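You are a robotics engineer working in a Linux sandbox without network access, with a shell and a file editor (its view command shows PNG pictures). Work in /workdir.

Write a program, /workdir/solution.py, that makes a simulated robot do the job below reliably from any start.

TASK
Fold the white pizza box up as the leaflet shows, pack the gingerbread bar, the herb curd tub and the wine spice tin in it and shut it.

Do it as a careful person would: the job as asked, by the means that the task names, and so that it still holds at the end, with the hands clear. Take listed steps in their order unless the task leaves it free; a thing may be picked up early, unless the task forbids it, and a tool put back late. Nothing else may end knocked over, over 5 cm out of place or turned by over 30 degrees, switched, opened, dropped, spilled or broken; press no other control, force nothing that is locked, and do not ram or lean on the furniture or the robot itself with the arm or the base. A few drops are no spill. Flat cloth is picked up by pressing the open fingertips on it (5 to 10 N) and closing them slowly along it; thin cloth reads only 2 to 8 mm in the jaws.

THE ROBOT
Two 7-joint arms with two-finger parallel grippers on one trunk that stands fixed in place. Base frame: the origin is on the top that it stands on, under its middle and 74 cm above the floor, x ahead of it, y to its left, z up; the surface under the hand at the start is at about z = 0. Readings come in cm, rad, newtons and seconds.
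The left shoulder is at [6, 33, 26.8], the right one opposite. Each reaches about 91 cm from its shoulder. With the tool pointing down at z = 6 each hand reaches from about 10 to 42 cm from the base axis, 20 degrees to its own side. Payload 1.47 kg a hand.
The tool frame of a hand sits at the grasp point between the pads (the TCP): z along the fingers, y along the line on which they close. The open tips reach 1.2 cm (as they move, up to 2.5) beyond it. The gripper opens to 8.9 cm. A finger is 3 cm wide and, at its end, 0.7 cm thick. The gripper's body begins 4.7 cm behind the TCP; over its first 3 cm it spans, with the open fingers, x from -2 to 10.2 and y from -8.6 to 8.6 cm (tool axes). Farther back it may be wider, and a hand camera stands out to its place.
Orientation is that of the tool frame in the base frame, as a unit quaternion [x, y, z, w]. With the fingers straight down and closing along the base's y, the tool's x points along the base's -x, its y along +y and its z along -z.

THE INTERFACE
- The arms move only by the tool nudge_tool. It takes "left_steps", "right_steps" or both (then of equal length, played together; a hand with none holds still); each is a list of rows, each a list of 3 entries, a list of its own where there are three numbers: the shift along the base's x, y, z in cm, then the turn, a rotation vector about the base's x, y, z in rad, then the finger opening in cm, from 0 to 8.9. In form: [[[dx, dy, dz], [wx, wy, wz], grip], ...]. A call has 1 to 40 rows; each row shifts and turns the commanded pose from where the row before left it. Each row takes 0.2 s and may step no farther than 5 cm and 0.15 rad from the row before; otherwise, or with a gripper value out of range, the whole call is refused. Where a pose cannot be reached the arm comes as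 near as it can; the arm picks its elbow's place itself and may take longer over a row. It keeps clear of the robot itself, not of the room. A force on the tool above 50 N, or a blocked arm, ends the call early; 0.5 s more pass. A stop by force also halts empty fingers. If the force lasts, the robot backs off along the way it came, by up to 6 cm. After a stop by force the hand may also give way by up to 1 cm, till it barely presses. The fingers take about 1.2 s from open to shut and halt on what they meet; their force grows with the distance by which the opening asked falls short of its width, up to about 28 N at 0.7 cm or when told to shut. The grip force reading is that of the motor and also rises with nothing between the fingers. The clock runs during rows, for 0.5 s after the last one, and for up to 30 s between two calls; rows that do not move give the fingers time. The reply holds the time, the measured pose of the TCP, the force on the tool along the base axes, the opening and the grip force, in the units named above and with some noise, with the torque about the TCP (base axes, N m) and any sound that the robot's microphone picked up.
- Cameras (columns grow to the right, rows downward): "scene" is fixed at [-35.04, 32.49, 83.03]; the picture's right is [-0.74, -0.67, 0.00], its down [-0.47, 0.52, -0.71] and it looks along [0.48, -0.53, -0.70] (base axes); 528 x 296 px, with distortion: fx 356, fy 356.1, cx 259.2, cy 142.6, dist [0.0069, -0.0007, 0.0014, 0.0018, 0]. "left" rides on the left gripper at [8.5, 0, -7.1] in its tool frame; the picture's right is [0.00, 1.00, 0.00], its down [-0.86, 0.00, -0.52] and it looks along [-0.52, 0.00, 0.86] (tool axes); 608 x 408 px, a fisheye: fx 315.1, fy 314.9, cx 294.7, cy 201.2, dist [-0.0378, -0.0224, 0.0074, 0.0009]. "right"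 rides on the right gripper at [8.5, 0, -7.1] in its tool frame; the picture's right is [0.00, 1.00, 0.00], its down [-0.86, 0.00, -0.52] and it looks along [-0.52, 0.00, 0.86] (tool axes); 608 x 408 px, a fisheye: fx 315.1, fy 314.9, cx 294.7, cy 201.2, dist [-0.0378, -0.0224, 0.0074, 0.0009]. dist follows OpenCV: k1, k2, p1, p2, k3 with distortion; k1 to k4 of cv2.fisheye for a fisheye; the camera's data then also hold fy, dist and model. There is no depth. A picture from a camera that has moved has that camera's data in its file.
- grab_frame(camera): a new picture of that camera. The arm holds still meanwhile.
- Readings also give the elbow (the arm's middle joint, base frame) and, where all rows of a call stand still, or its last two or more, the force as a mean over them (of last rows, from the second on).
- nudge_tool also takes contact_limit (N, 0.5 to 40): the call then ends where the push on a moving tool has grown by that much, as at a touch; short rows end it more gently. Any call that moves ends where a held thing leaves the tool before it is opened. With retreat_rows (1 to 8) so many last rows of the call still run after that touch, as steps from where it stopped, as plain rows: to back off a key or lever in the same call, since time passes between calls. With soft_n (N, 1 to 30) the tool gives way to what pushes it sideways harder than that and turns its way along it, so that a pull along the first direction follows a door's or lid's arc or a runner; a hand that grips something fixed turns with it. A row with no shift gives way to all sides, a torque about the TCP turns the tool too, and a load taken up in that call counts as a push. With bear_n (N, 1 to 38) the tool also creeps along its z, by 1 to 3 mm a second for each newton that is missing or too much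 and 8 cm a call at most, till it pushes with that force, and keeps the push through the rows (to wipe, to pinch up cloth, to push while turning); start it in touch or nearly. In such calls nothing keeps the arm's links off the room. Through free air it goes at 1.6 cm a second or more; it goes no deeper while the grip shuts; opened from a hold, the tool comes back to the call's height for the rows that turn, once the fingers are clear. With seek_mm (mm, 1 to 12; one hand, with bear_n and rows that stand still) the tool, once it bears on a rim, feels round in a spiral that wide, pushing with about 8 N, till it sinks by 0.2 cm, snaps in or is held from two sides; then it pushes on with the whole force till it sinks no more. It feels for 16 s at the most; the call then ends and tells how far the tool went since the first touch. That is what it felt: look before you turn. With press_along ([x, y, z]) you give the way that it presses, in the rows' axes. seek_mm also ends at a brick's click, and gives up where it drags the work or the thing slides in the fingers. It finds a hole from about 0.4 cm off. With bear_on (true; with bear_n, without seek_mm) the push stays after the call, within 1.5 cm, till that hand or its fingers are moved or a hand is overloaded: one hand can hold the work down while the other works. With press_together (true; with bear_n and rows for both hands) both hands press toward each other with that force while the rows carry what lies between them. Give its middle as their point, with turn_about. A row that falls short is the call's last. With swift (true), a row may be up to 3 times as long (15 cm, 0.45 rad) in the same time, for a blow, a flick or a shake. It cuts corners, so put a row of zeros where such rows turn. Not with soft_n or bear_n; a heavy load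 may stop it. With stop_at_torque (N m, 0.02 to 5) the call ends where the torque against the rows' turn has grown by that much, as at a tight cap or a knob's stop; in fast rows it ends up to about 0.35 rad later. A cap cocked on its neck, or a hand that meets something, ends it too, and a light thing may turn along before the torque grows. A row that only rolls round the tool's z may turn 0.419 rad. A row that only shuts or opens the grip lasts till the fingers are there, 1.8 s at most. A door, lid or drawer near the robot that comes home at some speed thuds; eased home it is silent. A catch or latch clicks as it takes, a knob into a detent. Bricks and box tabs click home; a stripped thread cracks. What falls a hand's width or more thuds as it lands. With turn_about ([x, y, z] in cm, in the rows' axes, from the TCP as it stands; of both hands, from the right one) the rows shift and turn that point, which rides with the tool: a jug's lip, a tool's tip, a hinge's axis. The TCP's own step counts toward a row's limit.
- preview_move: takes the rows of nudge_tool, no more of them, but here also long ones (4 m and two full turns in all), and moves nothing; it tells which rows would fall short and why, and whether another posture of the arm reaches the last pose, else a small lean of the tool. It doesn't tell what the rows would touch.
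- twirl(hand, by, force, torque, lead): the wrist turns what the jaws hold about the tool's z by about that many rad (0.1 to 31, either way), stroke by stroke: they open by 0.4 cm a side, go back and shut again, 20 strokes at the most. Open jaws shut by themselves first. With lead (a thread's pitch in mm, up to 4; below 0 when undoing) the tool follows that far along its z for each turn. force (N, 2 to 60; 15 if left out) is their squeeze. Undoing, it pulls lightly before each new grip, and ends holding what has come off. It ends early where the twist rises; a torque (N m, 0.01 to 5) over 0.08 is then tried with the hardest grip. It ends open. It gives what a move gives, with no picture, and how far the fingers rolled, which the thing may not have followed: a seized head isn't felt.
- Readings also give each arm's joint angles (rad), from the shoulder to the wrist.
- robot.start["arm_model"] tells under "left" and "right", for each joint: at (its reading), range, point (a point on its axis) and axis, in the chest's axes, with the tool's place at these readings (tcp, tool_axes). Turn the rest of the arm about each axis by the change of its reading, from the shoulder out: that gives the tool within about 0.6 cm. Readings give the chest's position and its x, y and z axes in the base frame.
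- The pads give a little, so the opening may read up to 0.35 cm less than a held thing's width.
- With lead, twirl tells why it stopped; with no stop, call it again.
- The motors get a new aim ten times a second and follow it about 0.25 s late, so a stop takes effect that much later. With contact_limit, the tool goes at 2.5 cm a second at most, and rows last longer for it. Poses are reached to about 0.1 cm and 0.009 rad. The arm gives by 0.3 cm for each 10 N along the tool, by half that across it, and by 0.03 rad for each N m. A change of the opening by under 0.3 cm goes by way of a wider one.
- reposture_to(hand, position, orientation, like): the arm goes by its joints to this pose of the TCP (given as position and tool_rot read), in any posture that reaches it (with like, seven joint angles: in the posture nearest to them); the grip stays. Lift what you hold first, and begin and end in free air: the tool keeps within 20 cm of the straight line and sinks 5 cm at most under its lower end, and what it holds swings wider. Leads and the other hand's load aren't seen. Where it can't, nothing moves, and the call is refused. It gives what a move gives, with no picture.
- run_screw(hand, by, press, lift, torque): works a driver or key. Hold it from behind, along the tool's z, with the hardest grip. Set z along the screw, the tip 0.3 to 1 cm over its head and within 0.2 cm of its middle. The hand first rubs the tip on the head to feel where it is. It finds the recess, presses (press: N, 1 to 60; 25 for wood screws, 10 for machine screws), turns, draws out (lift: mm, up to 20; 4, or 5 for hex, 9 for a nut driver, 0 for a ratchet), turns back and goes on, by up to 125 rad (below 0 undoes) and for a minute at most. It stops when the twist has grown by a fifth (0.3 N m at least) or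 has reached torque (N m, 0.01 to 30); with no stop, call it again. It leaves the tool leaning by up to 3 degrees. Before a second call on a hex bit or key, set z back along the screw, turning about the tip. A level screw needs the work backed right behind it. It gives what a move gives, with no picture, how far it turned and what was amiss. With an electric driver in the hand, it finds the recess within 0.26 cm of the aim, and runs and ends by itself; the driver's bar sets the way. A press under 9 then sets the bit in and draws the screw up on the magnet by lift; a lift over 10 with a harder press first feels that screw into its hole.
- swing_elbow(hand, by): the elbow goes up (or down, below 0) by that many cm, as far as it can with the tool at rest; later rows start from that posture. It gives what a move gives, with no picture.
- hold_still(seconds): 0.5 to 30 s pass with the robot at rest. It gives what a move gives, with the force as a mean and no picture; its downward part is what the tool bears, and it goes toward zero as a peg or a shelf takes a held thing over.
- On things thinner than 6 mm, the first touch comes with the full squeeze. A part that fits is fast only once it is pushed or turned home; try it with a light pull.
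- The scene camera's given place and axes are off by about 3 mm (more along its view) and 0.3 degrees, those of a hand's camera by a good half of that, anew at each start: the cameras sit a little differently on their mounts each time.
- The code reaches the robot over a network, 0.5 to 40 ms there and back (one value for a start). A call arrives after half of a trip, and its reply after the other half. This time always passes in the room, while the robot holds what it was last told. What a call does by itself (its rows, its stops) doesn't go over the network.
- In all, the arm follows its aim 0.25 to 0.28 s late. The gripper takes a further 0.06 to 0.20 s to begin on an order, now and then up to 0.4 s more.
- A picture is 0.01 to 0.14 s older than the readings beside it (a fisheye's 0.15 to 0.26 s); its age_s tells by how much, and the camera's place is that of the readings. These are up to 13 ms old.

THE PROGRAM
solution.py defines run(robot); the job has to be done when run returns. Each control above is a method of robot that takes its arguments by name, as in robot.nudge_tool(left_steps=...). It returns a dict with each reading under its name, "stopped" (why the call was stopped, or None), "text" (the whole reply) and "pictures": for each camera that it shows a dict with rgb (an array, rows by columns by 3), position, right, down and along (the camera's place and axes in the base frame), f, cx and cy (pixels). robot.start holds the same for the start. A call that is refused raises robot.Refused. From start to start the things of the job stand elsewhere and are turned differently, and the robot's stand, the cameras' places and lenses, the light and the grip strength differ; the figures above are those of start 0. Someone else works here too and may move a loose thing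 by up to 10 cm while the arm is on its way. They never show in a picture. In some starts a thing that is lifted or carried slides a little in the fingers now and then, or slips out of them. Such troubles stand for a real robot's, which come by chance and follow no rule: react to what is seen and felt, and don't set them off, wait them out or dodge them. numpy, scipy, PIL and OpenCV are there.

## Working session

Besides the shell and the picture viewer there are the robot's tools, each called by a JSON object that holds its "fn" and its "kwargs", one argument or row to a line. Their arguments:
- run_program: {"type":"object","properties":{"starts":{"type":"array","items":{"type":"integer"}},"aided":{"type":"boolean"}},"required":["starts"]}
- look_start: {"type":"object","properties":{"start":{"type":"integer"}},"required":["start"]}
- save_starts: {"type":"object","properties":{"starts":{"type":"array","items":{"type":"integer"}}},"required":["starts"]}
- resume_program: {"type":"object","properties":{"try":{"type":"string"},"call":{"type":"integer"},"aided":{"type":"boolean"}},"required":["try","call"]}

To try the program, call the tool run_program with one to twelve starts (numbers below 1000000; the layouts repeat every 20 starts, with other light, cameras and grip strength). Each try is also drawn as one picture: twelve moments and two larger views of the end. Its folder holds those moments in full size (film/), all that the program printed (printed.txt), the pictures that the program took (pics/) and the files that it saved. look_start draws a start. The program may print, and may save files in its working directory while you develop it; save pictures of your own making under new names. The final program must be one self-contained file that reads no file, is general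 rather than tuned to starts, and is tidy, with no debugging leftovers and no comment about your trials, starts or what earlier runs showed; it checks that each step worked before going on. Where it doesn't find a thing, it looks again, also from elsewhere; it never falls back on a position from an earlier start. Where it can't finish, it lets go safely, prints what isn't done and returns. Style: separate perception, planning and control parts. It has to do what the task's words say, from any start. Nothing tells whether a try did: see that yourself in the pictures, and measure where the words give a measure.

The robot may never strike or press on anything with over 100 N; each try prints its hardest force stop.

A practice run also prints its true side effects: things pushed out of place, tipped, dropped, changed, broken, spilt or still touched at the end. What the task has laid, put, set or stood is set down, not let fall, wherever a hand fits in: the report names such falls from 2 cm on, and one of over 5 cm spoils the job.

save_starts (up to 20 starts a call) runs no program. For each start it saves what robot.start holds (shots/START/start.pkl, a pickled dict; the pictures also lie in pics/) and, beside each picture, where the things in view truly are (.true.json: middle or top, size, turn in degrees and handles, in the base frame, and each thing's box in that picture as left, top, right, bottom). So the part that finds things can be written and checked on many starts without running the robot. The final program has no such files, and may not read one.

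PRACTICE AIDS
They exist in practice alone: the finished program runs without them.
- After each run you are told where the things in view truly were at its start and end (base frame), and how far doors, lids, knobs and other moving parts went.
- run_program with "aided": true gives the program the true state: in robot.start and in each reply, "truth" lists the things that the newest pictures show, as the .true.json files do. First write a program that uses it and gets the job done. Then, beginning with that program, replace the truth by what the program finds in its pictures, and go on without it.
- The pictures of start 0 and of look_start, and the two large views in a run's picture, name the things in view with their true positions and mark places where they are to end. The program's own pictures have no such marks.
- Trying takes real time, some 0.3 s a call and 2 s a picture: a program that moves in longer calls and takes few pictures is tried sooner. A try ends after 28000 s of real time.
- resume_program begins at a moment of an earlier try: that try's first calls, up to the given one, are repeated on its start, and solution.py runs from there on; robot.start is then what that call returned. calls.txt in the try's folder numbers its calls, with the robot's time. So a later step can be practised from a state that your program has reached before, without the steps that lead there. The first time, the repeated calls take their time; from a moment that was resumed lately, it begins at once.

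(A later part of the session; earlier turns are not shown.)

```bash
cd /workdir; f=$(find runs/058_start3 -name all.txt); awk -F'[# ]' '$2>=305 && $2<=330' $f | cut -c1-210; ls runs/ | tail -30; ls runs/039* ; sed -n '/^def run/,$p' runs/039*/solution.py | head -80
```

```text
#306 541 nud R(0.11 7.41 1.14) w0.00 F(0 -0 0) d(-0.0 0.2 0) WT=6 IW=11 LS=88 LFE=81 LBE=83 RS=86 RFE=82 RBE=82 
#307 544 nud R(0.11 7.54 0.62) w0.00 F(4 2 15) d(-0.0 0.2 0) WT=6 IW=11 LS=88 LFE=81 LBE=83 RS=86 RFE=82 RBE=82 
#308 545 nud R(0.10 7.54 0.61) w0.00 F(5 3 20) d(-0.0 0.2 0) WT=6 IW=11 LS=88 LFE=81 LBE=83 RS=86 RFE=82 RBE=82 
#309 546 nud R(0.08 7.53 0.61) w0.00 F(6 3 24) d(-0.0 0.2 0) WT=6 IW=11 LS=88 LFE=81 LBE=83 RS=86 RFE=82 RBE=82 
#310 549 nud L(4.40 -22.03 0.28) w0.00 F(-1 1 1) R(0.06 7.51 0.61) w0.00 F(4 3 23) d(-0.1 0.2 0) WT=6 IW=11 LS=88 LFE=81 LBE=83 RS=86 RFE=82 RBE=82 
#311 558 nud L(0.93 -5.70 6.24) w0.00 F(-1 -3 2) R(0.03 7.49 0.62) w0.00 F(3 4 23) d(-0.1 0.2 0) FW=91 WT=45 IW=29 LS=85 LFE=93 LBE=83 RS=84 RFE=94 RBE=82 
#312 562 nud L(1.00 -4.38 0.56) w0.00 F(0 2 2) R(0.03 7.48 0.62) w0.00 F(4 3 22) d(-0.1 0.2 0) FW=89 WT=97 IW=60 LS=90 LFE=90 LBE=83 RS=90 RFE=90 RBE=82 
#313 564 nud L(0.78 -5.01 0.49) w0.00 F(-2 11 0) R(-0.07 7.06 0.62) w0.00 F(3 -4 17) d(-0.3 -0.3 0) FW=89 WT=96 IW=63 LS=90 LFE=90 LBE=83 RS=90 RFE=90 RBE=82 
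#314 565 nud L(0.75 -5.88 0.51) w0.00 F(-2 12 0) R(-0.17 6.88 0.64) w0.00 F(1 -8 15) d(-0.3 -1.0 -1) FW=89 WT=94 IW=67 LS=90 LFE=90 LBE=83 RS=90 RFE=90 RBE=82 
#315 567 nud L(0.83 -6.47 0.55) w0.00 F(-1 12 -0) R(-0.19 6.88 0.64) w0.00 F(1 -7 15) d(-0.2 -1.3 -1) FW=89 WT=85 IW=79 LS=90 LFE=90 LBE=83 RS=90 RFE=90 RBE=82 
#316 568 nud L(0.76 -6.88 0.53) w0.00 F(-1 11 1) R(-0.19 6.88 0.64) w0.00 F(1 -8 15) d(-0.3 -1.4 -1) FW=89 WT=78 IW=90 LS=90 LFE=90 LBE=83 RS=90 RFE=90 RBE=82 
#317 572 nud L(0.00 -8.35 6.93) w0.00 F(0 -0 -1) R(-0.19 6.98 0.60) w0.00 F(0 -5 16) d(-0.3 -1.3 -1) FW=47 WT=55 IW=45 LS=90 LFE=87 LBE=83 RS=90 RFE=87 RBE=82 
#318 574 nud L(-0.13 -8.16 5.20) w0.00 F(4 0 12) R(-0.19 7.01 0.60) w0.00 F(-1 -6 16) d(-0.3 -1.3 -1) FW=40 WT=67 IW=58 LS=91 LFE=87 LBE=83 RS=91 RFE=87 RBE=82 
#319 574 nud L(0.92 -8.29 7.92) w0.00 F(-0 -0 -1) R(-0.19 7.01 0.60) w0.00 F(-0 -5 17) d(-0.3 -1.3 -1) FW=41 WT=54 IW=45 LS=91 LFE=87 LBE=83 RS=90 RFE=87 RBE=82 
#320 576 nud R(-1.89 7.56 8.39) w0.00 F(1 -0 -1) d(-0.3 -1.0 -1) FW=41 WT=54 IW=45 LS=91 LFE=87 LBE=83 RS=90 RFE=87 RBE=82 
#321 578 rep L(3.20 -6.43 36.73) w0.00 F(-1 1 -0) q[ 0.9 -0.5  0.   2.1  0.1  1.5  2.5] d(-0.3 -1.0 -1)  
#322 580 rep R(-3.14 17.17 36.76) w0.00 F(0 -0 0) q[ 0.4 -0.9 -0.   2.3  0.1  1.7  2. ] d(-0.3 -1.0 -1)  
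#323 581 hol d(-0.3 -1.0 -1)  
#327 592 rep L(-1.06 -13.87 36.70) w0.00 F(1 -0 -0) q[ 0.7 -0.5  0.   2.1  0.1  1.5  2.2] d(-0.3 -1.0 -1)  
#328 593 rep R(-7.40 9.79 36.73) w0.00 F(-1 0 -0) q[ 0.5 -0.6  0.   2.1  0.1  1.6  2.1] d(-0.3 -1.0 -1)  
#329 594 hol d(-0.3 -1.0 -1)  
035_start1
036_start1
037_start1
038_start1
039_start1
040_start1
041_start1
042_start1
043_start1
044_start1
045_start1
046_start1
047_start1
048_start1
049_start1
050_start1
051_start1
052_start1
053_start1
054_start13
054_start16
054_start2
054_start4
054_start9
055_start1
056_start1
057_start1
057_start3
058_start1
058_start3
all.txt
calls.txt
film.png
log.txt
printed.txt
solution.py
def run(robot):
    b=Bot(robot); b.look('left'); b.boxframe(); b.grip['right']=0; b.grip['left']=0
    out=-Y
    def P(x,z,lean=0,e=1,X0=-1):
        R=down(-Y,out*lean); return tippose(b,V(X0,-8.65,0)+x*out+z*Z-R.apply(X)*1.5*e,R,0)
    for w in ([(-2.6,1.6),(-2.7,.8),(-2.6,.42)],[(-2.1,.42)],[(-1.6,.42)],[(-1.1,.42)],[(-.6,.42)],[(-.1,.42)],[(.4,.42)],[(.9,.42)]):
        b.move(left=[P(*q) for q in w]+STILL,step=.3,quiet=True); frep(b,w[-1])
        if np.linalg.norm(fbox(b,'left'))>26 or 'click' in b.last['text']: break
    b.look('left')
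    b.move(left=[P(*q) for q in ((-2.5,.8),(-3.5,4),(-3.5,7,8),(-2,10,8))],step=1,quiet=True); frep(b,'rest')
```

```bash
cd /workdir; cut -c1-220 runs/039*/log.txt; echo; cut -c1-220 runs/040*/log.txt | head; echo; f=$(find runs/058_start1 -name all.txt); awk -F'[# ]' '$2>=466 && $2<=484 || $2>=499 && $2<=504 || $2>=519 && $2<=533' $f | cut -c1-230 | sed 's/ LS=.*//; s/FW=[0-9]* WT=[0-9]* IW=[0-9]*//'
```

```text
#2 (-2.6, 0.42) ang [89.5 96.7 60.9] tip -3.99 0.31 w 0.04 F -2.9 1.2 [21.0, -8.1, 0.2] S 90 90 E 90 90  
#3 (-2.1, 0.42) ang [88.7 96.  63.2] tip -3.73 0.33 w 0.04 F -7.8 0.8 [21.0, -7.9, 0.2] S 90 90 E 90 90  
#4 (-1.6, 0.42) ang [88.7 94.7 65.1] tip -3.46 0.31 w 0.04 F -12.0 0.6 [21.0, -7.7, 0.2] S 90 90 E 90 90  
#5 (-1.1, 0.42) ang [88.6 85.8 78.2] tip -3.05 0.44 w 0.04 F -10.4 0.3 [21.1, -7.6, 0.2] S 90 90 E 90 90  
#6 (-0.6, 0.42) ang [88.8 77.2 91.7] tip -2.62 0.50 w 0.04 F -12.5 1.1 [21.1, -7.6, 0.2] S 90 90 E 90 90  
#7 (-0.1, 0.42) ang [ 89.6  70.  106.5] tip -1.93 0.52 w 0.04 F -10.1 2.2 [21.1, -7.5, 0.2] S 90 90 E 90 90  
#8 (0.4, 0.42) ang [ 89.9  71.  109.1] tip -1.58 0.49 w 0.04 F -14.4 0.2 [21.1, -7.4, 0.2] S 90 90 E 90 90  
#9 (0.9, 0.42) ang [ 89.9  71.6 108.5] tip -1.20 0.49 w 0.04 F -16.1 1.0 [21.1, -7.0, 0.2] S 90 90 E 90 90  
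#11 rest ang [ 89.6  77.6 101.3] tip -3.16 10.03 w 0.04 F 0.3 -0.2 [21.1, -7.1, 0.2] S 90 90 E 90 90  

BW=0 FW=90 IW=101 LBE=82 LFE=90 LS=90 Ld=-0 RBE=83 RFE=90 RS=90 WT=78 box [21.1, -7.1, 0.2] -178.0 t0
#3 5.3 ang [ 89.5  78.1 100.9] tip -0.51 5.23 w 0.02 F -0.8 0.2 [21.1, -7.2, 0.2] S 90 90 E 90 90  
#4  l [-1.   -8.11  7.62] e0.12 F [1.2 1.9 1.7] w 0.02 | o [ 0. -4. 18.]  ['heard: click, click']
#4 5.1 ang [89.5 81.2 97.8] tip -0.55 5.18 w 0.02 F -1.9 1.7 [21.1, -7.2, 0.2] S 90 90 E 90 90  ['heard: click, click']
#5 rest ang [89.5 81.2 97.8] tip -0.46 11.44 w 0.02 F -0.9 -0.1 [21.1, -7.2, 0.2] S 90 90 E 90 90  
BW=0 FW=90 IW=98 LBE=82 LFE=90 LS=90 Ld=-0 RBE=83 RFE=90 RS=90 WT=81 box [20.9, -7.4, 0.2] -178.0 t0
#9 repost left e 0.000 [ 1.48 -0.08  0.08  2.31 -1.16  1.26  2.16]

#466 871 nud L(-4.48 -8.28 1.59) w3.47 F(0 1 -1) d(0.4 0.3 0) 
#467 872 nud L(-4.47 -8.28 1.57) w0.96 F(-0 1 0) d(0.4 0.1 0) 
#468 874 nud L(-4.53 -8.90 1.62) w0.96 F(-0 0 -1) d(0.4 -0.6 -0)  BW=-3 Ld=-2
#469 878 nud R(-2.27 29.59 12.03) w6.98 F(1 1 0) d(0.4 -0.6 -0)  BW=-3 Ld=-2
#470 880 nud R(-2.07 29.17 11.66) w0.33 F(-1 -2 1) d(0.4 -0.5 -0)  BW=-5 Ld=-1 F=31
#471 882 nud L(-4.53 -8.46 1.57) w0.96 F(1 -4 1) R(-1.99 26.70 12.25) w0.33 F(-0 3 3) d(0.5 -0.2 -0)  BW=10 Ld=29 F=11
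#472 883 nud L(-4.50 -8.37 1.56) w3.56 F(0 -0 0) d(0.5 -1.1 -0)  BW=8 Ld=22 F=16
#473 886 nud L(0.06 0.57 7.31) w0.00 F(1 -0 -1) d(0.5 -1.7 -0)  BW=6 Ld=19 F=19
#474 890 nud L(0.04 0.13 1.12) w0.00 F(-0 1 2) R(-1.89 26.50 12.09) w0.32 F(-0 -2 -2) d(0.5 -1.6 -0)  BW=9 Ld=19 F=18
#475 892 nud L(-0.03 0.42 0.55) w0.00 F(-1 5 8) R(-1.88 26.38 12.01) w0.32 F(0 -5 -4) d(0.5 -1.2 -0)  BW=13 Ld=20 F=15
#476 893 nud L(-0.01 0.57 0.28) w0.00 F(-0 5 12) R(-1.85 26.28 11.95) w0.32 F(-0 -7 -6) d(0.5 -1.1 -0)  BW=14 Ld=22 F=13
#477 895 nud L(-0.01 0.57 0.25) w0.00 F(0 5 15) R(-1.85 26.27 11.95) w0.32 F(-0 -7 -6) d(0.5 -1.1 -0)  BW=15 Ld=22 F=13
#478 896 nud L(-0.01 0.57 0.25) w0.00 F(1 5 19) R(-1.85 26.28 11.96) w0.32 F(1 -6 -5) d(0.5 -1.1 -0)  BW=15 Ld=21 F=13
#479 897 nud L(-0.01 0.57 0.24) w0.00 F(1 4 21) R(-1.85 26.28 11.97) w0.32 F(-1 -6 -5) d(0.5 -1.1 -0)  BW=15 Ld=21 F=13
#480 900 nud L(-0.06 0.58 0.85) w0.00 F(4 1 33) R(-1.95 16.76 20.03) w0.32 F(-1 -4 -17) d(0.4 -1.0 -0)  BW=20 Ld=51 F=2
#481 903 nud L(-0.10 0.51 0.26) w0.00 F(-1 4 21) R(-2.10 26.14 11.61) w0.32 F(-1 2 1) d(0.4 -1.1 -0)  BW=6 Ld=32 F=-4
#482 905 nud L(-0.10 0.50 0.26) w0.00 F(-0 5 21) R(-2.12 26.11 11.59) w4.00 F(0 1 -0) d(0.4 -1.1 -0)  BW=7 Ld=25 F=3
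#483 906 nud L(-0.10 0.49 0.26) w0.00 F(-1 4 22) R(-5.08 33.06 15.95) w4.00 F(1 -0 -0) d(0.4 -1.1 -0)  BW=3 Ld=18 F=4
#484 908 nud L(-0.03 0.69 8.46) w0.00 F(1 1 0) d(0.5 -1.5 -0)  BW=3 Ld=17 F=4
#499 926 nud L(-3.01 -3.11 1.02) w0.00 F(1 -0 1) d(-0.1 0.2 0)  BW=3 Ld=17 F=4
#500 928 nud L(-2.98 -3.13 0.54) w0.00 F(2 -3 10) d(-0.1 0.2 0)  BW=3 Ld=17 F=4
#501 930 nud L(-2.98 -3.12 0.53) w0.00 F(4 -2 16) d(-0.1 0.2 0)  BW=3 Ld=17 F=4
#502 931 nud L(-2.99 -3.12 0.52) w0.00 F(3 -4 20) d(-0.1 0.2 0)  BW=3 Ld=17 F=4
#503 935 nud L(-2.94 -3.16 0.53) w0.00 F(1 -1 3) R(-2.47 30.08 9.96) w5.00 F(1 -0 1) d(0.0 -0.2 0)  BW=2 Ld=16 F=6
#504 937 nud L(-3.03 -4.36 7.29) w0.00 F(-0 -0 0) d(0.0 -0.2 0)  BW=2 Ld=16 F=6
#520 957 nud L(-2.99 -3.02 1.01) w0.00 F(-0 -0 1) d(-0.1 0.2 0)  BW=2 Ld=16 F=6
#521 960 nud L(-2.94 -3.06 0.53) w0.00 F(2 -3 9) d(-0.1 0.2 0)  BW=2 Ld=16 F=6
#522 961 nud L(-2.95 -3.07 0.52) w0.00 F(2 -2 15) d(-0.1 0.2 0)  BW=2 Ld=16 F=6
#523 963 nud L(-2.96 -3.06 0.51) w0.00 F(4 -3 21) d(-0.1 0.2 0)  BW=2 Ld=16 F=6
#524 966 nud L(-2.97 -3.06 0.51) w0.00 F(4 -2 21) R(-1.99 30.41 6.18) w4.94 F(0 -1 -1) d(-0.1 0.2 0)  BW=2 Ld=16 F=6
#525 968 nud L(-2.97 -3.05 0.51) w0.00 F(3 -3 20) R(-1.91 30.26 6.13) w0.28 F(0 -0 -0) d(-0.1 0.2 0)  BW=2 Ld=16 F=5
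#526 971 nud L(-3.03 -3.02 0.81) w0.00 F(4 -3 26) R(-1.90 16.53 21.04) w0.32 F(-2 0 -5) d(-0.2 0.3 0)  BW=24 Ld=51 F=-6
#527 973 nud L(-3.07 -2.96 0.53) w0.00 F(2 1 18) R(-1.93 9.29 22.06) w0.30 F(-2 0 -5) d(-0.2 0.3 0)  BW=64 Ld=32 F=-10
#528 975 nud L(-3.09 -2.94 0.50) w0.00 F(1 1 19) R(-1.98 3.87 21.32) w0.30 F(-3 1 0) d(-0.3 0.4 0)  BW=80 Ld=31 F=-18
#529 977 nud L(-3.09 -2.93 0.50) w0.00 F(1 1 18) R(-1.98 15.45 20.83) w0.32 F(0 2 1) d(-0.3 0.4 0)  BW=45 Ld=36 F=-15
#530 980 nud L(-3.08 -2.92 0.50) w0.00 F(2 1 18) R(-2.01 23.61 16.57) w0.32 F(-2 2 1) d(-0.2 0.4 0)  BW=27 Ld=28 F=-4
#531 981 nud L(-3.08 -2.92 0.50) w0.00 F(1 1 19) R(-1.99 23.55 16.53) w3.99 F(0 1 0) d(-0.2 0.4 0)  BW=26 Ld=24 F=-2
#532 982 nud L(-3.08 -2.92 0.50) w0.00 F(1 1 18) R(-4.76 27.95 21.95) w3.99 F(-0 0 0) d(-0.2 0.4 0)  BW=26 Ld=24 F=-2
#533 984 nud L(-2.89 -4.47 8.56) w0.00 F(0 0 0) d(-0.2 0.2 0)  BW=26 Ld=23 F=-2
```

```bash
cd /workdir; cat runs/044*/solution.py | sed -n '/^def run/,$p' | cut -c1-220; cut -c1-200 runs/044*/log.txt | head -60
```

```text
def run(robot):
    b=Bot(robot); b.look('scene'); b.boxframe(); b.grip['left']=0
    b.move(left=[(b.cmd['left'][0]-V(0,0,.5),)],quiet=True)
    t=(38,11,0)
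    b.move(right=[Wp(b,back(flap_grip(*t),8),5),Wp(b,flap_grip(*t),5)],quiet=True); b.move(right=[(None,None,0)],quiet=True); b.look('right'); lrep(b,'pinch')
    for u in ((45,45,-10),(27,88,-15),(38,45,-5)):
        b.move(right=[Wp(b,flap_grip(*q)) for q in lerp(t,u,6)]+STILL,quiet=True); b.look('scene'); lrep(b,u); t=u
    b.move(right=[(None,None,5)],quiet=True)
    b.move(right=[Wp(b,back(flap_grip(*t),8))],quiet=True); b.look('right'); b.look('scene'); lrep(b,'rest'); joints(b)
    t1,t2=b.T['back wall']['now'],b.T['lid']['now']
    for sg in (-1,1):
        if sg<0: b.repost('right',*Wp(b,wing_grip(t1,t2,sg,15,up=11))[:2])
        else: b.move(right=[Wp(b,wing_grip(t1,t2,sg,90,up=11)),Wp(b,wing_grip(t1,t2,sg,25,up=11))],quiet=True)
        b.move(right=[Wp(b,wing_grip(t1,t2,sg,25,up=11),4.5),Wp(b,wing_grip(t1,t2,sg,25),4.5)],quiet=True); b.move(right=[(None,None,0)],quiet=True); b.look('right'); lrep(b,'pinch'); joints(b)
        b.move(right=[Wp(b,wing_grip(t1,t2,sg,f)) for f in (45,60,75,90,100,112)]+STILL,quiet=True)
        b.look('right'); lrep(b,'top'); joints(b)
        b.move(right=[Wp(b,wing_grip(t1,t2,sg,f)) for f in (95,80,65)],quiet=True); b.move(right=[(None,None,2.5)],quiet=True)
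        b.move(right=[Wp(b,wing_grip(t1,t2,sg,65,up=11))],quiet=True,free=True); b.look('right'); lrep(b,'rest')
    t=(t1,t2,0)
    b.repost('right',*Wp(b,back(flap_grip(*t),7))[:2])
    b.move(right=[(None,None,5)],quiet=True); b.move(right=[Wp(b,flap_grip(*t),5)],quiet=True); b.move(right=[(None,None,0)],quiet=True); b.look('right'); lrep(b,'pinch')
    for u in ((28,32,55),(22,26,108),(30,36,60)):
        b.move(right=[Wp(b,flap_grip(*q)) for q in lerp(t,u,6)]+STILL,quiet=True); b.look('scene'); lrep(b,u); t=u
    b.move(right=[(None,None,3)],quiet=True)
    b.move(right=[Wp(b,back(flap_grip(*t),5))],quiet=True,free=True); b.look('right'); b.look('scene'); lrep(b,'rest'); joints(b)
#5 pinch BW 38 Ld 11 Fl 0 W ? ? WT 83 box [24.0, 5.4, 0.1] 179.0 0 FL [ 2.7  0.2 35. ] FR [ 0.9  0.5 -0.1] w 0.02 0.3
#7 (45, 45, -10) BW 46 Ld 43 Fl -9 W 0 ? WT 83 box [24.1, 5.4, 0.1] 180.0 0 FL [ 3.5 -1.  33.3] FR [0.2 0.5 3.1] w 0.02 0.33
#9 (27, 88, -15) BW 28 Ld 86 Fl -14 W ? ? WT 83 box [24.1, 5.4, 0.1] 180.0 0 FL [ 3.8 -2.8 34.8] FR [ 2.4 -0.6  2.7] w 0.02 0.3
#11 (38, 45, -5) BW 38 Ld 45 Fl -5 W 0 ? WT 83 box [24.1, 5.4, 0.1] 180.0 0 FL [ 2.1 -2.6 35.1] FR [-1. -0.  0.] w 0.02 0.32
#15 rest BW 38 Ld 41 Fl -2 W ? ? WT 83 box [24.1, 5.4, 0.1] 180.0 0 FL [ 3.7 -2.1 35.2] FR [-0.2 -0.   0.5] w 0.02 4.94
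   q [ 1.01 -0.07  0.07  2.9   0.43  0.18  0.64] [-0.14 -0.36  0.5   2.14  0.49  1.69  0.24]
#16 repost right e 0.000 [ 0.49 -0.25  0.    2.13  0.22  1.37  0.17]
#19 pinch BW 40 Ld ? Fl -2 W 24 ? WT 83 box [24.1, 5.4, 0.1] 180.0 0 FL [ 2.2 -1.6 34.6] FR [ 2.5 -0.3  0.7] w 0.02 0.3
   q [ 1.01 -0.07  0.07  2.9   0.43  0.18  0.64] [ 0.54 -0.19  0.07  2.38  0.24  1.06  0.04]
#21 top BW 44 Ld 35 Fl -2 W 112 ? WT 83 box [24.1, 5.4, 0.1] 179.0 0 FL [ 2.7 -1.6 33.8] FR [-4.8  0.   0.2] w 0.02 0.28
   q [ 1.01 -0.07  0.07  2.9   0.44  0.18  0.64] [ 0.73 -0.37  0.1   2.56 -0.03  0.9  -1.09]
#25 rest BW 41 Ld 38 Fl -2 W ? ? WT 83 box [24.1, 5.3, 0.1] 179.0 0 FL [ 1.3 -1.4 33.5] FR [ 0.5  0.4 -0.4] w 0.02 2.49
#29 pinch BW 42 Ld ? Fl -2 W ? 24 WT 83 box [24.1, 5.3, 0.1] 179.0 0 FL [ 2.9 -0.9 34.2] FR [-2.3 -0.3 -0.6] w 0.02 0.31
   q [ 1.01 -0.07  0.07  2.9   0.44  0.18  0.64] [ 1.22 -0.9   0.19  2.92 -0.02  0.97 -1.32]
#31 top BW 43 Ld 35 Fl -2 W ? 111 WT 83 box [24.1, 5.3, 0.1] 179.0 0 FL [ 2.4  0.6 33.7] FR [-4.4 -0.8 -1. ] w 0.02 0.31
   q [ 1.01 -0.07  0.07  2.9   0.44  0.18  0.64] [ 0.81 -0.61  0.28  2.7   0.26  1.08 -0.27]
#35 rest BW 42 Ld 36 Fl -2 W ? ? WT 83 box [24.1, 5.3, 0.1] 179.0 0 FL [ 2.2 -1.4 32.7] FR [ 0.1  0.8 -0.1] w 0.02 2.49
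#36 repost right e 0.000 [ 0.45 -0.32 -0.01  2.2   0.35  1.59  0.37]
#40 pinch BW 42 Ld 37 Fl 0 W ? ? WT 83 box [24.1, 5.3, 0.1] 179.0 0 FL [ 2.5 -0.1 33. ] FR [0.5 1.2 0.1] w 0.02 0.3
#42 (28, 32, 55) BW 28 Ld 33 Fl 53 W 58 ? WT 83 box [24.1, 5.3, 0.1] 179.0 0 FL [ 2.2  0.2 32.8] FR [ 2.3 -1.6 -0.4] w 0.02 0.33
#44 (22, 26, 108) BW 18 Ld 32 Fl 105 W 58 ? WT 83 box [24.1, 5.3, 0.1] 179.0 0 FL [ 1.1 -0.3 32.6] FR [2.3 0.  0. ] w 0.02 0.29
#46 (30, 36, 60) BW 31 Ld 35 Fl 59 W 58 ? WT 83 box [24.1, 5.3, 0.1] 179.0 0 FL [ 1.   0.2 32.9] FR [2.9 0.1 0.2] w 0.02 0.29
#50 rest BW 31 Ld ? Fl 53 W 58 ? WT 83 box [24.2, 5.3, 0.1] 179.0 0 FL [ 2.   0.2 32.6] FR [-0.5 -0.3  0.2] w 0.02 2.99
   q [ 1.01 -0.07  0.07  2.9   0.44  0.18  0.64] [ 0.54  0.16  0.31  1.85 -0.07  1.88  1.02]
```

```bash
cd /workdir; cat runs/042*/solution.py | sed -n '/^def run/,$p' | cut -c1-240; cut -c1-130 runs/042*/log.txt | head -40; echo; cat runs/046*/solution.py | sed -n '/^def run/,$p' | cut -c1-240 | head -24; cut -c1-130 runs/046*/log.txt | head -24
```

```text
def run(robot):
    b=Bot(robot); b.look('left'); b.boxframe(); b.grip['right']=0; b.grip['left']=0
    R=down(-Y)
    b.move(left=[tippose(b,(-1,-8.2,5.7),R,0),tippose(b,(-1,-8.2,4.8),R,0)]+STILL,step=.5,quiet=True); lrep(b,'press')
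    rise(b,'left',14); rise(b,'right',16); lrep(b,'rest')
    b.move(right=[(V(32,-28,22),)],left=[(V(24,6,20),)],quiet=True)
    b.repost('left',*Wp(b,wall_grip(-4.5,up=9))[:2]); b.look('left'); b.boxframe(); b.look('scene')
    b.move(left=[Wp(b,wall_grip(-4.5,up=6),3.5)]*6+[Wp(b,wall_grip(-4.5),3.5)],quiet=True)
    b.move(left=[Wp(b,wall_grip(-4.5),0)],quiet=True); lrep(b,'pinched'); print(b.angles())
    b.o=V(24,5,0); b.B=rv(Z,180)
    b.move(left=[Wp(b,wall_grip(-4.5))],step=1,quiet=True); lrep(b,'slid')
    b.move(left=[Wp(b,wall_grip(-4.5,beta=a)) for a in (5,10,15,20)]+STILL,quiet=True); b.look('scene'); lrep(b,'tilted')
    p,R=flap_grip(-5,-4,34,beta=20)
    b.repost('right',*Wp(b,(p-R.apply(Z)*7,R))[:2])
    b.move(right=[(None,None,7)],quiet=True); b.look('right')
    b.move(right=[Wp(b,(p,R),7)],step=1.5,quiet=True); lrep(b,'around')
    b.move(right=[(None,None,0)],quiet=True); lrep(b,'caught'); b.look('right')
    P=lerp((20,-5,-4,34),(0,25,10,15),8)
    b.move(left=[Wp(b,wall_grip(-4.5,beta=q[0])) for q in P],right=[Wp(b,flap_grip(*q[1:],beta=q[0])) for q in P],quiet=True); lrep(b,'down')
    b.move(left=[(None,None,3.5)],quiet=True)
    b.move(left=[Wp(b,wall_grip(-4.5,up=6),3.5),Wp(b,wall_grip(-4.5,up=6),0)],quiet=True)
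    hold(b,'left',(2,-1),down(-X,-Y*8),0,22)
    t=(25,10,15)
    for u in ((50,20,5),(70,22,-8),(85,20,-15),(65,40,-15),(50,55,-15),(47,24,-8)):
        b.move(right=[Wp(b,flap_grip(*q)) for q in lerp(t,u,6)]+STILL,quiet=True); lrep(b,u); t=u
    b.look('scene')
    b.move(right=[(None,None,5)],quiet=True); p,R=flap_grip(*t)
    b.move(right=[Wp(b,(p-R.apply(Z)*8,R))],quiet=True); b.look('right'); lrep(b,'rest'); joints(b)
#2 press BW 0 Ld -0 Fl ? W 0 0 WT 82 box [21.1, -7.2, 0.1] -178.0 0 FL [ 1.4 -3.8 12.3] FR [ 0.2 -4.3 19. ] w 0.04 0.0
#4 rest BW 0 Ld -0 Fl ? W 0 0 WT 82 box [20.9, -7.4, 0.2] -178.0 0 FL [0.1 1.  0.5] FR [ 0.6 -0.1 -0.3] w 0.04 0.0
#6 repost left e 0.000 [ 0.94 -0.1   0.01  2.44  0.18  0.91  0.86]
#10 pinched BW 0 Ld -0 Fl 0 W 0 ? WT 83 box [20.9, -7.3, 0.2] -178.0 0 FL [ 0.8 -0.   0. ] FR [-0.3 -0.3 -1.1] w 0.96 0.0
BW=0 FW=90 IW=98 LBE=82 LLW=0 LS=90 Ld=-0 LF=0 RBE=83 RS=90 WT=83 box [20.9, -7.3, 0.2] -178.0 t0
#11 slid BW -0 Ld 0 Fl 0 W 0 ? WT 83 box [24.0, 4.9, 0.2] 180.0 0 FL [ 0.3 -0.6  1. ] FR [-0.2 -0.9 -0.8] w 0.96 0.0
#13 tilted BW -3 Ld -2 Fl 0 W 0 ? WT 83 box [24.0, 5.5, 3.1] 180.0 20 FL [-0.3  0.1 -0.3] FR [-0.4  0.1  0.2] w 0.96 0.0
#14 repost right e 0.000 [-0.32 -0.14 -0.05  2.47  0.46  1.58 -0.73]
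#17 around BW ? Ld -2 Fl 0 W 0 0 WT 83 box [24.0, 5.5, 3.1] 180.0 20 FL [-0.4 -0.7 -0.1] FR [ 0.2 -0.1  0.1] w 0.96 7.03
#18 caught BW ? Ld -1 Fl 32 W 0 0 WT 83 box [24.0, 5.4, 3.1] 180.0 19 FL [-0.5  3.4 -0.1] FR [-0.8 -2.2  0.3] w 0.96 0.32
#20 down BW ? Ld 12 Fl 16 W 0 0 WT 83 box [23.9, 4.9, 0.5] 180.0 2 FL [0.  0.  0.5] FR [-0.6 -1.  -1.2] w 0.96 0.29
hold left (2, -1) d 1.27 [ 1.7  6.8 17.5] [ 1.01 -0.07  0.07  2.9   0.43  0.18  0.65]
#28 (50, 20, 5) BW 59 Ld 8 Fl 8 W 0 ? WT 83 box [24.1, 5.2, 0.2] 179.0 0 FL [ 0.7  6.3 17.7] FR [-1.1 -2.6 -8.3] w 0.0 0.32
#29 (70, 22, -8) BW 82 Ld 6 Fl -3 W 0 ? WT 83 box [24.1, 5.4, 0.2] 180.0 1 FL [ 1.2  3.2 21.5] FR [ -1.5   0.1 -10.3] w 0.0 0.32
#30 (85, 20, -15) BW 90 Ld 11 Fl -11 W 0 ? WT 83 box [24.1, 5.5, 0.2] -180.0 0 FL [-0.5  1.6 22.4] FR [-2.4  2.9 -9.1] w 0.0 0.3
#31 (65, 40, -15) BW 90 Ld 7 Fl -6 W 0 ? WT 83 box [24.1, 5.5, 0.1] 180.0 0 FL [-1.   2.5 20.8] FR [-3.5 -0.   3.7] w 0.0 0.3
#32 (50, 55, -15) BW 66 Ld 34 Fl -10 W 0 ? WT 83 box [24.1, 5.5, 0.1] 180.0 0 FL [-0.2  1.9 20.7] FR [-1.2 -0.5  6.7] w 0.0 0.3
#33 (47, 24, -8) BW 58 Ld 8 Fl -3 W 0 ? WT 83 box [24.0, 5.4, 0.2] 179.0 0 FL [ 1.3  3.2 20. ] FR [ 0.3 -3.5 -7.7] w 0.0 0.32
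#37 rest BW 38 Ld 11 Fl -1 W 0 ? WT 83 box [24.0, 5.4, 0.1] 179.0 0 FL [ 1.   3.2 20.3] FR [ 0.1 -0.3  0.1] w 0.0 5.01
   q [ 1.   -0.07  0.07  2.9   0.43  0.18  0.65] [-0.15 -0.41  0.26  2.3   0.56  1.69 -0.11]

def run(robot):
    b=Bot(robot); b.look('scene'); b.boxframe(); b.grip['left']=0; b.look('right'); b.look('left'); b.look('scene')
    b.move(left=[(b.cmd['left'][0]-V(0,0,.4),)],quiet=True)
    t=(38,11,0)
    b.move(right=[Wp(b,back(flap_grip(*t),8),5),Wp(b,flap_grip(*t),5)],quiet=True); b.move(right=[(None,None,0)],quiet=True)
    for u in ((56,48,-10),(38,20,30),(34,14,112),(38,19,60)):
        b.move(right=[Wp(b,flap_grip(*q)) for q in lerp(t,u,6)]+STILL,quiet=True); lrep(b,u); t=u
    b.move(right=[(None,None,3)],quiet=True)
    b.move(right=[Wp(b,back(flap_grip(*t),6))],quiet=True,free=True); lrep(b,'rest')
    rise(b,'left',14); b.move(right=[(V(30,-26,32),)],quiet=True); b.repost('right',V(26,-28,28),down(X))
    b.repost('left',*Wp(b,side_grip(-1,Y,9))[:2]); b.move(left=[(None,None,3.5)],quiet=True)
    b.move(left=[Wp(b,side_grip(-1,Y))],quiet=True); b.move(left=[(None,None,0)],quiet=True)
    W=[]
    for q in lerp((*b.o[:2],180),(20,0,270),10):
        b.o=V(q[0],q[1],0); b.B=rv(Z,q[2]); W.append(Wp(b,side_grip(-1,Y)))
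    b.move(left=W,quiet=True); b.move(left=[(None,None,3)],quiet=True); b.move(left=[Wp(b,side_grip(-1,Y,11))],quiet=True,free=True)
    b.move(left=[(V(22,20,24),)],quiet=True); b.look('scene'); b.boxframe(); lrep(b,'turned')
    t1,t2=b.T['back wall']['now'],b.T['lid']['now']
    for h,sg in (('left',-1),('right',1)):
        o=other(h); goto(b,o,b.W(-sg*3,-3.5,12),b.B*down(-sg*X),24); hold(b,o,(-sg*3,-3.5),down(-sg*X),0,15)
        p,R,_=Wp(b,wing_grip(t1,t2,sg,35,up=6)); b.move(**{h:[(V(p[0],p[1],26),)]},quiet=True); b.repost(h,V(p[0],p[1],26),R)
        b.move(**{h:[(p,R,6.5),(p,R,6.5),Wp(b,wing_grip(t1,t2,sg,35),6.5)]},quiet=True); b.move(**{h:[(None,None,0)]},quiet=True); b.look(h); lrep(b,'pinch'); joints(b)
        b.move(**{h:[Wp(b,wing_grip(t1,t2,sg,f)) for f in (45,60,75,90,100,112,125)]+STILL},quiet=True)
        b.look(h); lrep(b,'top'); joints(b)
#8 (56, 48, -10) BW 57 Ld 47 Fl -10 W ? ? WT 83 box [24.1, 5.4, 0.1] 179.0 0 FL [ 2.7  0.2 30.3] FR [0.8 0.8 3.5] w 0.02 0.3
#9 (38, 20, 30) BW 37 Ld 21 Fl 29 W ? ? WT 83 box [24.1, 5.4, 0.1] 179.0 0 FL [ 2.4 -1.3 32.1] FR [-1.4 -0.5 -1.1] w 0.02 0.33
#10 (34, 14, 112) BW 35 Ld 13 Fl 112 W 0 ? WT 83 box [24.1, 5.4, 0.1] 179.0 0 FL [ 2.1 -0.5 31.4] FR [ 0.3 -3.1 -2.1] w 0.02 0.33
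#11 (38, 19, 60) BW 37 Ld 20 Fl 60 W ? ? WT 83 box [24.1, 5.4, 0.1] 179.0 0 FL [ 3.2 -1.  31. ] FR [-2.7 -0.3  0.4] w 0.02 0.33
#13 rest BW 37 Ld ? Fl 57 W 0 ? WT 83 box [24.1, 5.4, 0.1] 179.0 0 FL [ 2.3 -0.6 31. ] FR [0.1 0.7 0.3] w 0.02 3.01
#16 repost right e 0.000 [ 0.23 -0.99  0.01  2.63  0.01  1.5   0.24]
#17 repost left e 0.000 [ 0.82 -0.16 -0.    2.5   0.01  0.8  -0.78]
#25 turned BW 37 Ld 18 Fl 57 W 0 0 WT 83 box [20.1, 0.0, 0.2] -90.0 0 FL [-0.6 -0.3  0.1] FR [-0.3  0.3 -0.6] w 3.0 3.01
#27 repost right e 0.000 [ 1.16 -0.53  0.06  2.5   0.03  1.18  2.77]
hold right (3, -3.5) d 0.52 [ 5.    0.48 14.3 ] [ 1.09 -0.04  0.14  2.79  0.01  0.38  2.79]
#33 repost left e 0.000 [ 0.24 -0.52 -0.07  2.55  0.7   1.12 -0.89]
#36 pinch BW 40 Ld 14 Fl 57 W 34 ? WT 83 box [20.1, 0.1, 0.2] -90.0 0 FL [ 0.3 -0.2  0.3] FR [ 3.5  0.5 12.6] w 0.3 0.0
   q [ 0.38 -0.21 -0.02  2.68  1.02  0.76 -1.19] [ 1.09 -0.04  0.14  2.79  0.01  0.38  2.79]
#38 top BW 40 Ld 14 Fl 57 W 126 ? WT 83 box [20.2, 0.1, 0.2] -90.0 0 FL [-2.4  0.4  0.3] FR [ 1.7  1.6 11.3] w 0.3 0.0
   q [-1.05 -0.36  1.91  2.17 -0.04  1.11  1.33] [ 1.09 -0.04  0.14  2.79  0.01  0.38  2.79]
#44 rest BW 40 Ld 14 Fl 57 W 64 0 WT 83 box [20.1, 0.2, 0.2] -90.0 0 FL [-0.1  0.5 -0.1] FR [0.  0.1 0.1] w 2.48 0.0
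#46 repost left e 0.000 [ 1.17 -0.54  0.06  2.5   0.03  1.18  2.78]
hold left (-3, -3.5) d 0.68 [-2.51 -1.89 16.  ] [ 1.08 -0.04  0.15  2.8   0.    0.38  2.81]
#54 repost right e 0.000 [ 0.24 -0.5  -0.07  2.54  0.7   1.13 -0.88]
#57 pinch BW 41 Ld 14 Fl 57 W ? 34 WT 83 box [20.2, 0.1, 0.2] -90.0 0 FL [-1.9 -0.7 14.7] FR [-1.4  1.   0.8] w 0.0 0.31
   q [ 1.08 -0.04  0.15  2.8  -0.    0.37  2.81] [ 0.38 -0.21 -0.02  2.68  1.03  0.75 -1.2 ]
#59 top BW 39 Ld 15 Fl 57 W ? 124 WT 83 box [20.3, 0.1, 0.2] -90.0 0 FL [-1.1  1.8 13.2] FR [ 1.3  0.2 -0.8] w 0.0 0.31
   q [ 1.08 -0.04  0.15  2.8  -0.01  0.37  2.82] [-1.01 -0.38  1.88  2.18 -0.03  1.1   1.31]
#65 rest BW ? Ld 15 Fl 57 W 64 64 WT 83 box [20.3, 0.1, 0.2] -90.0 0 FL [0.2 0.4 0.3] FR [-0.7  0.2 -0.1] w 0.0 2.47
```

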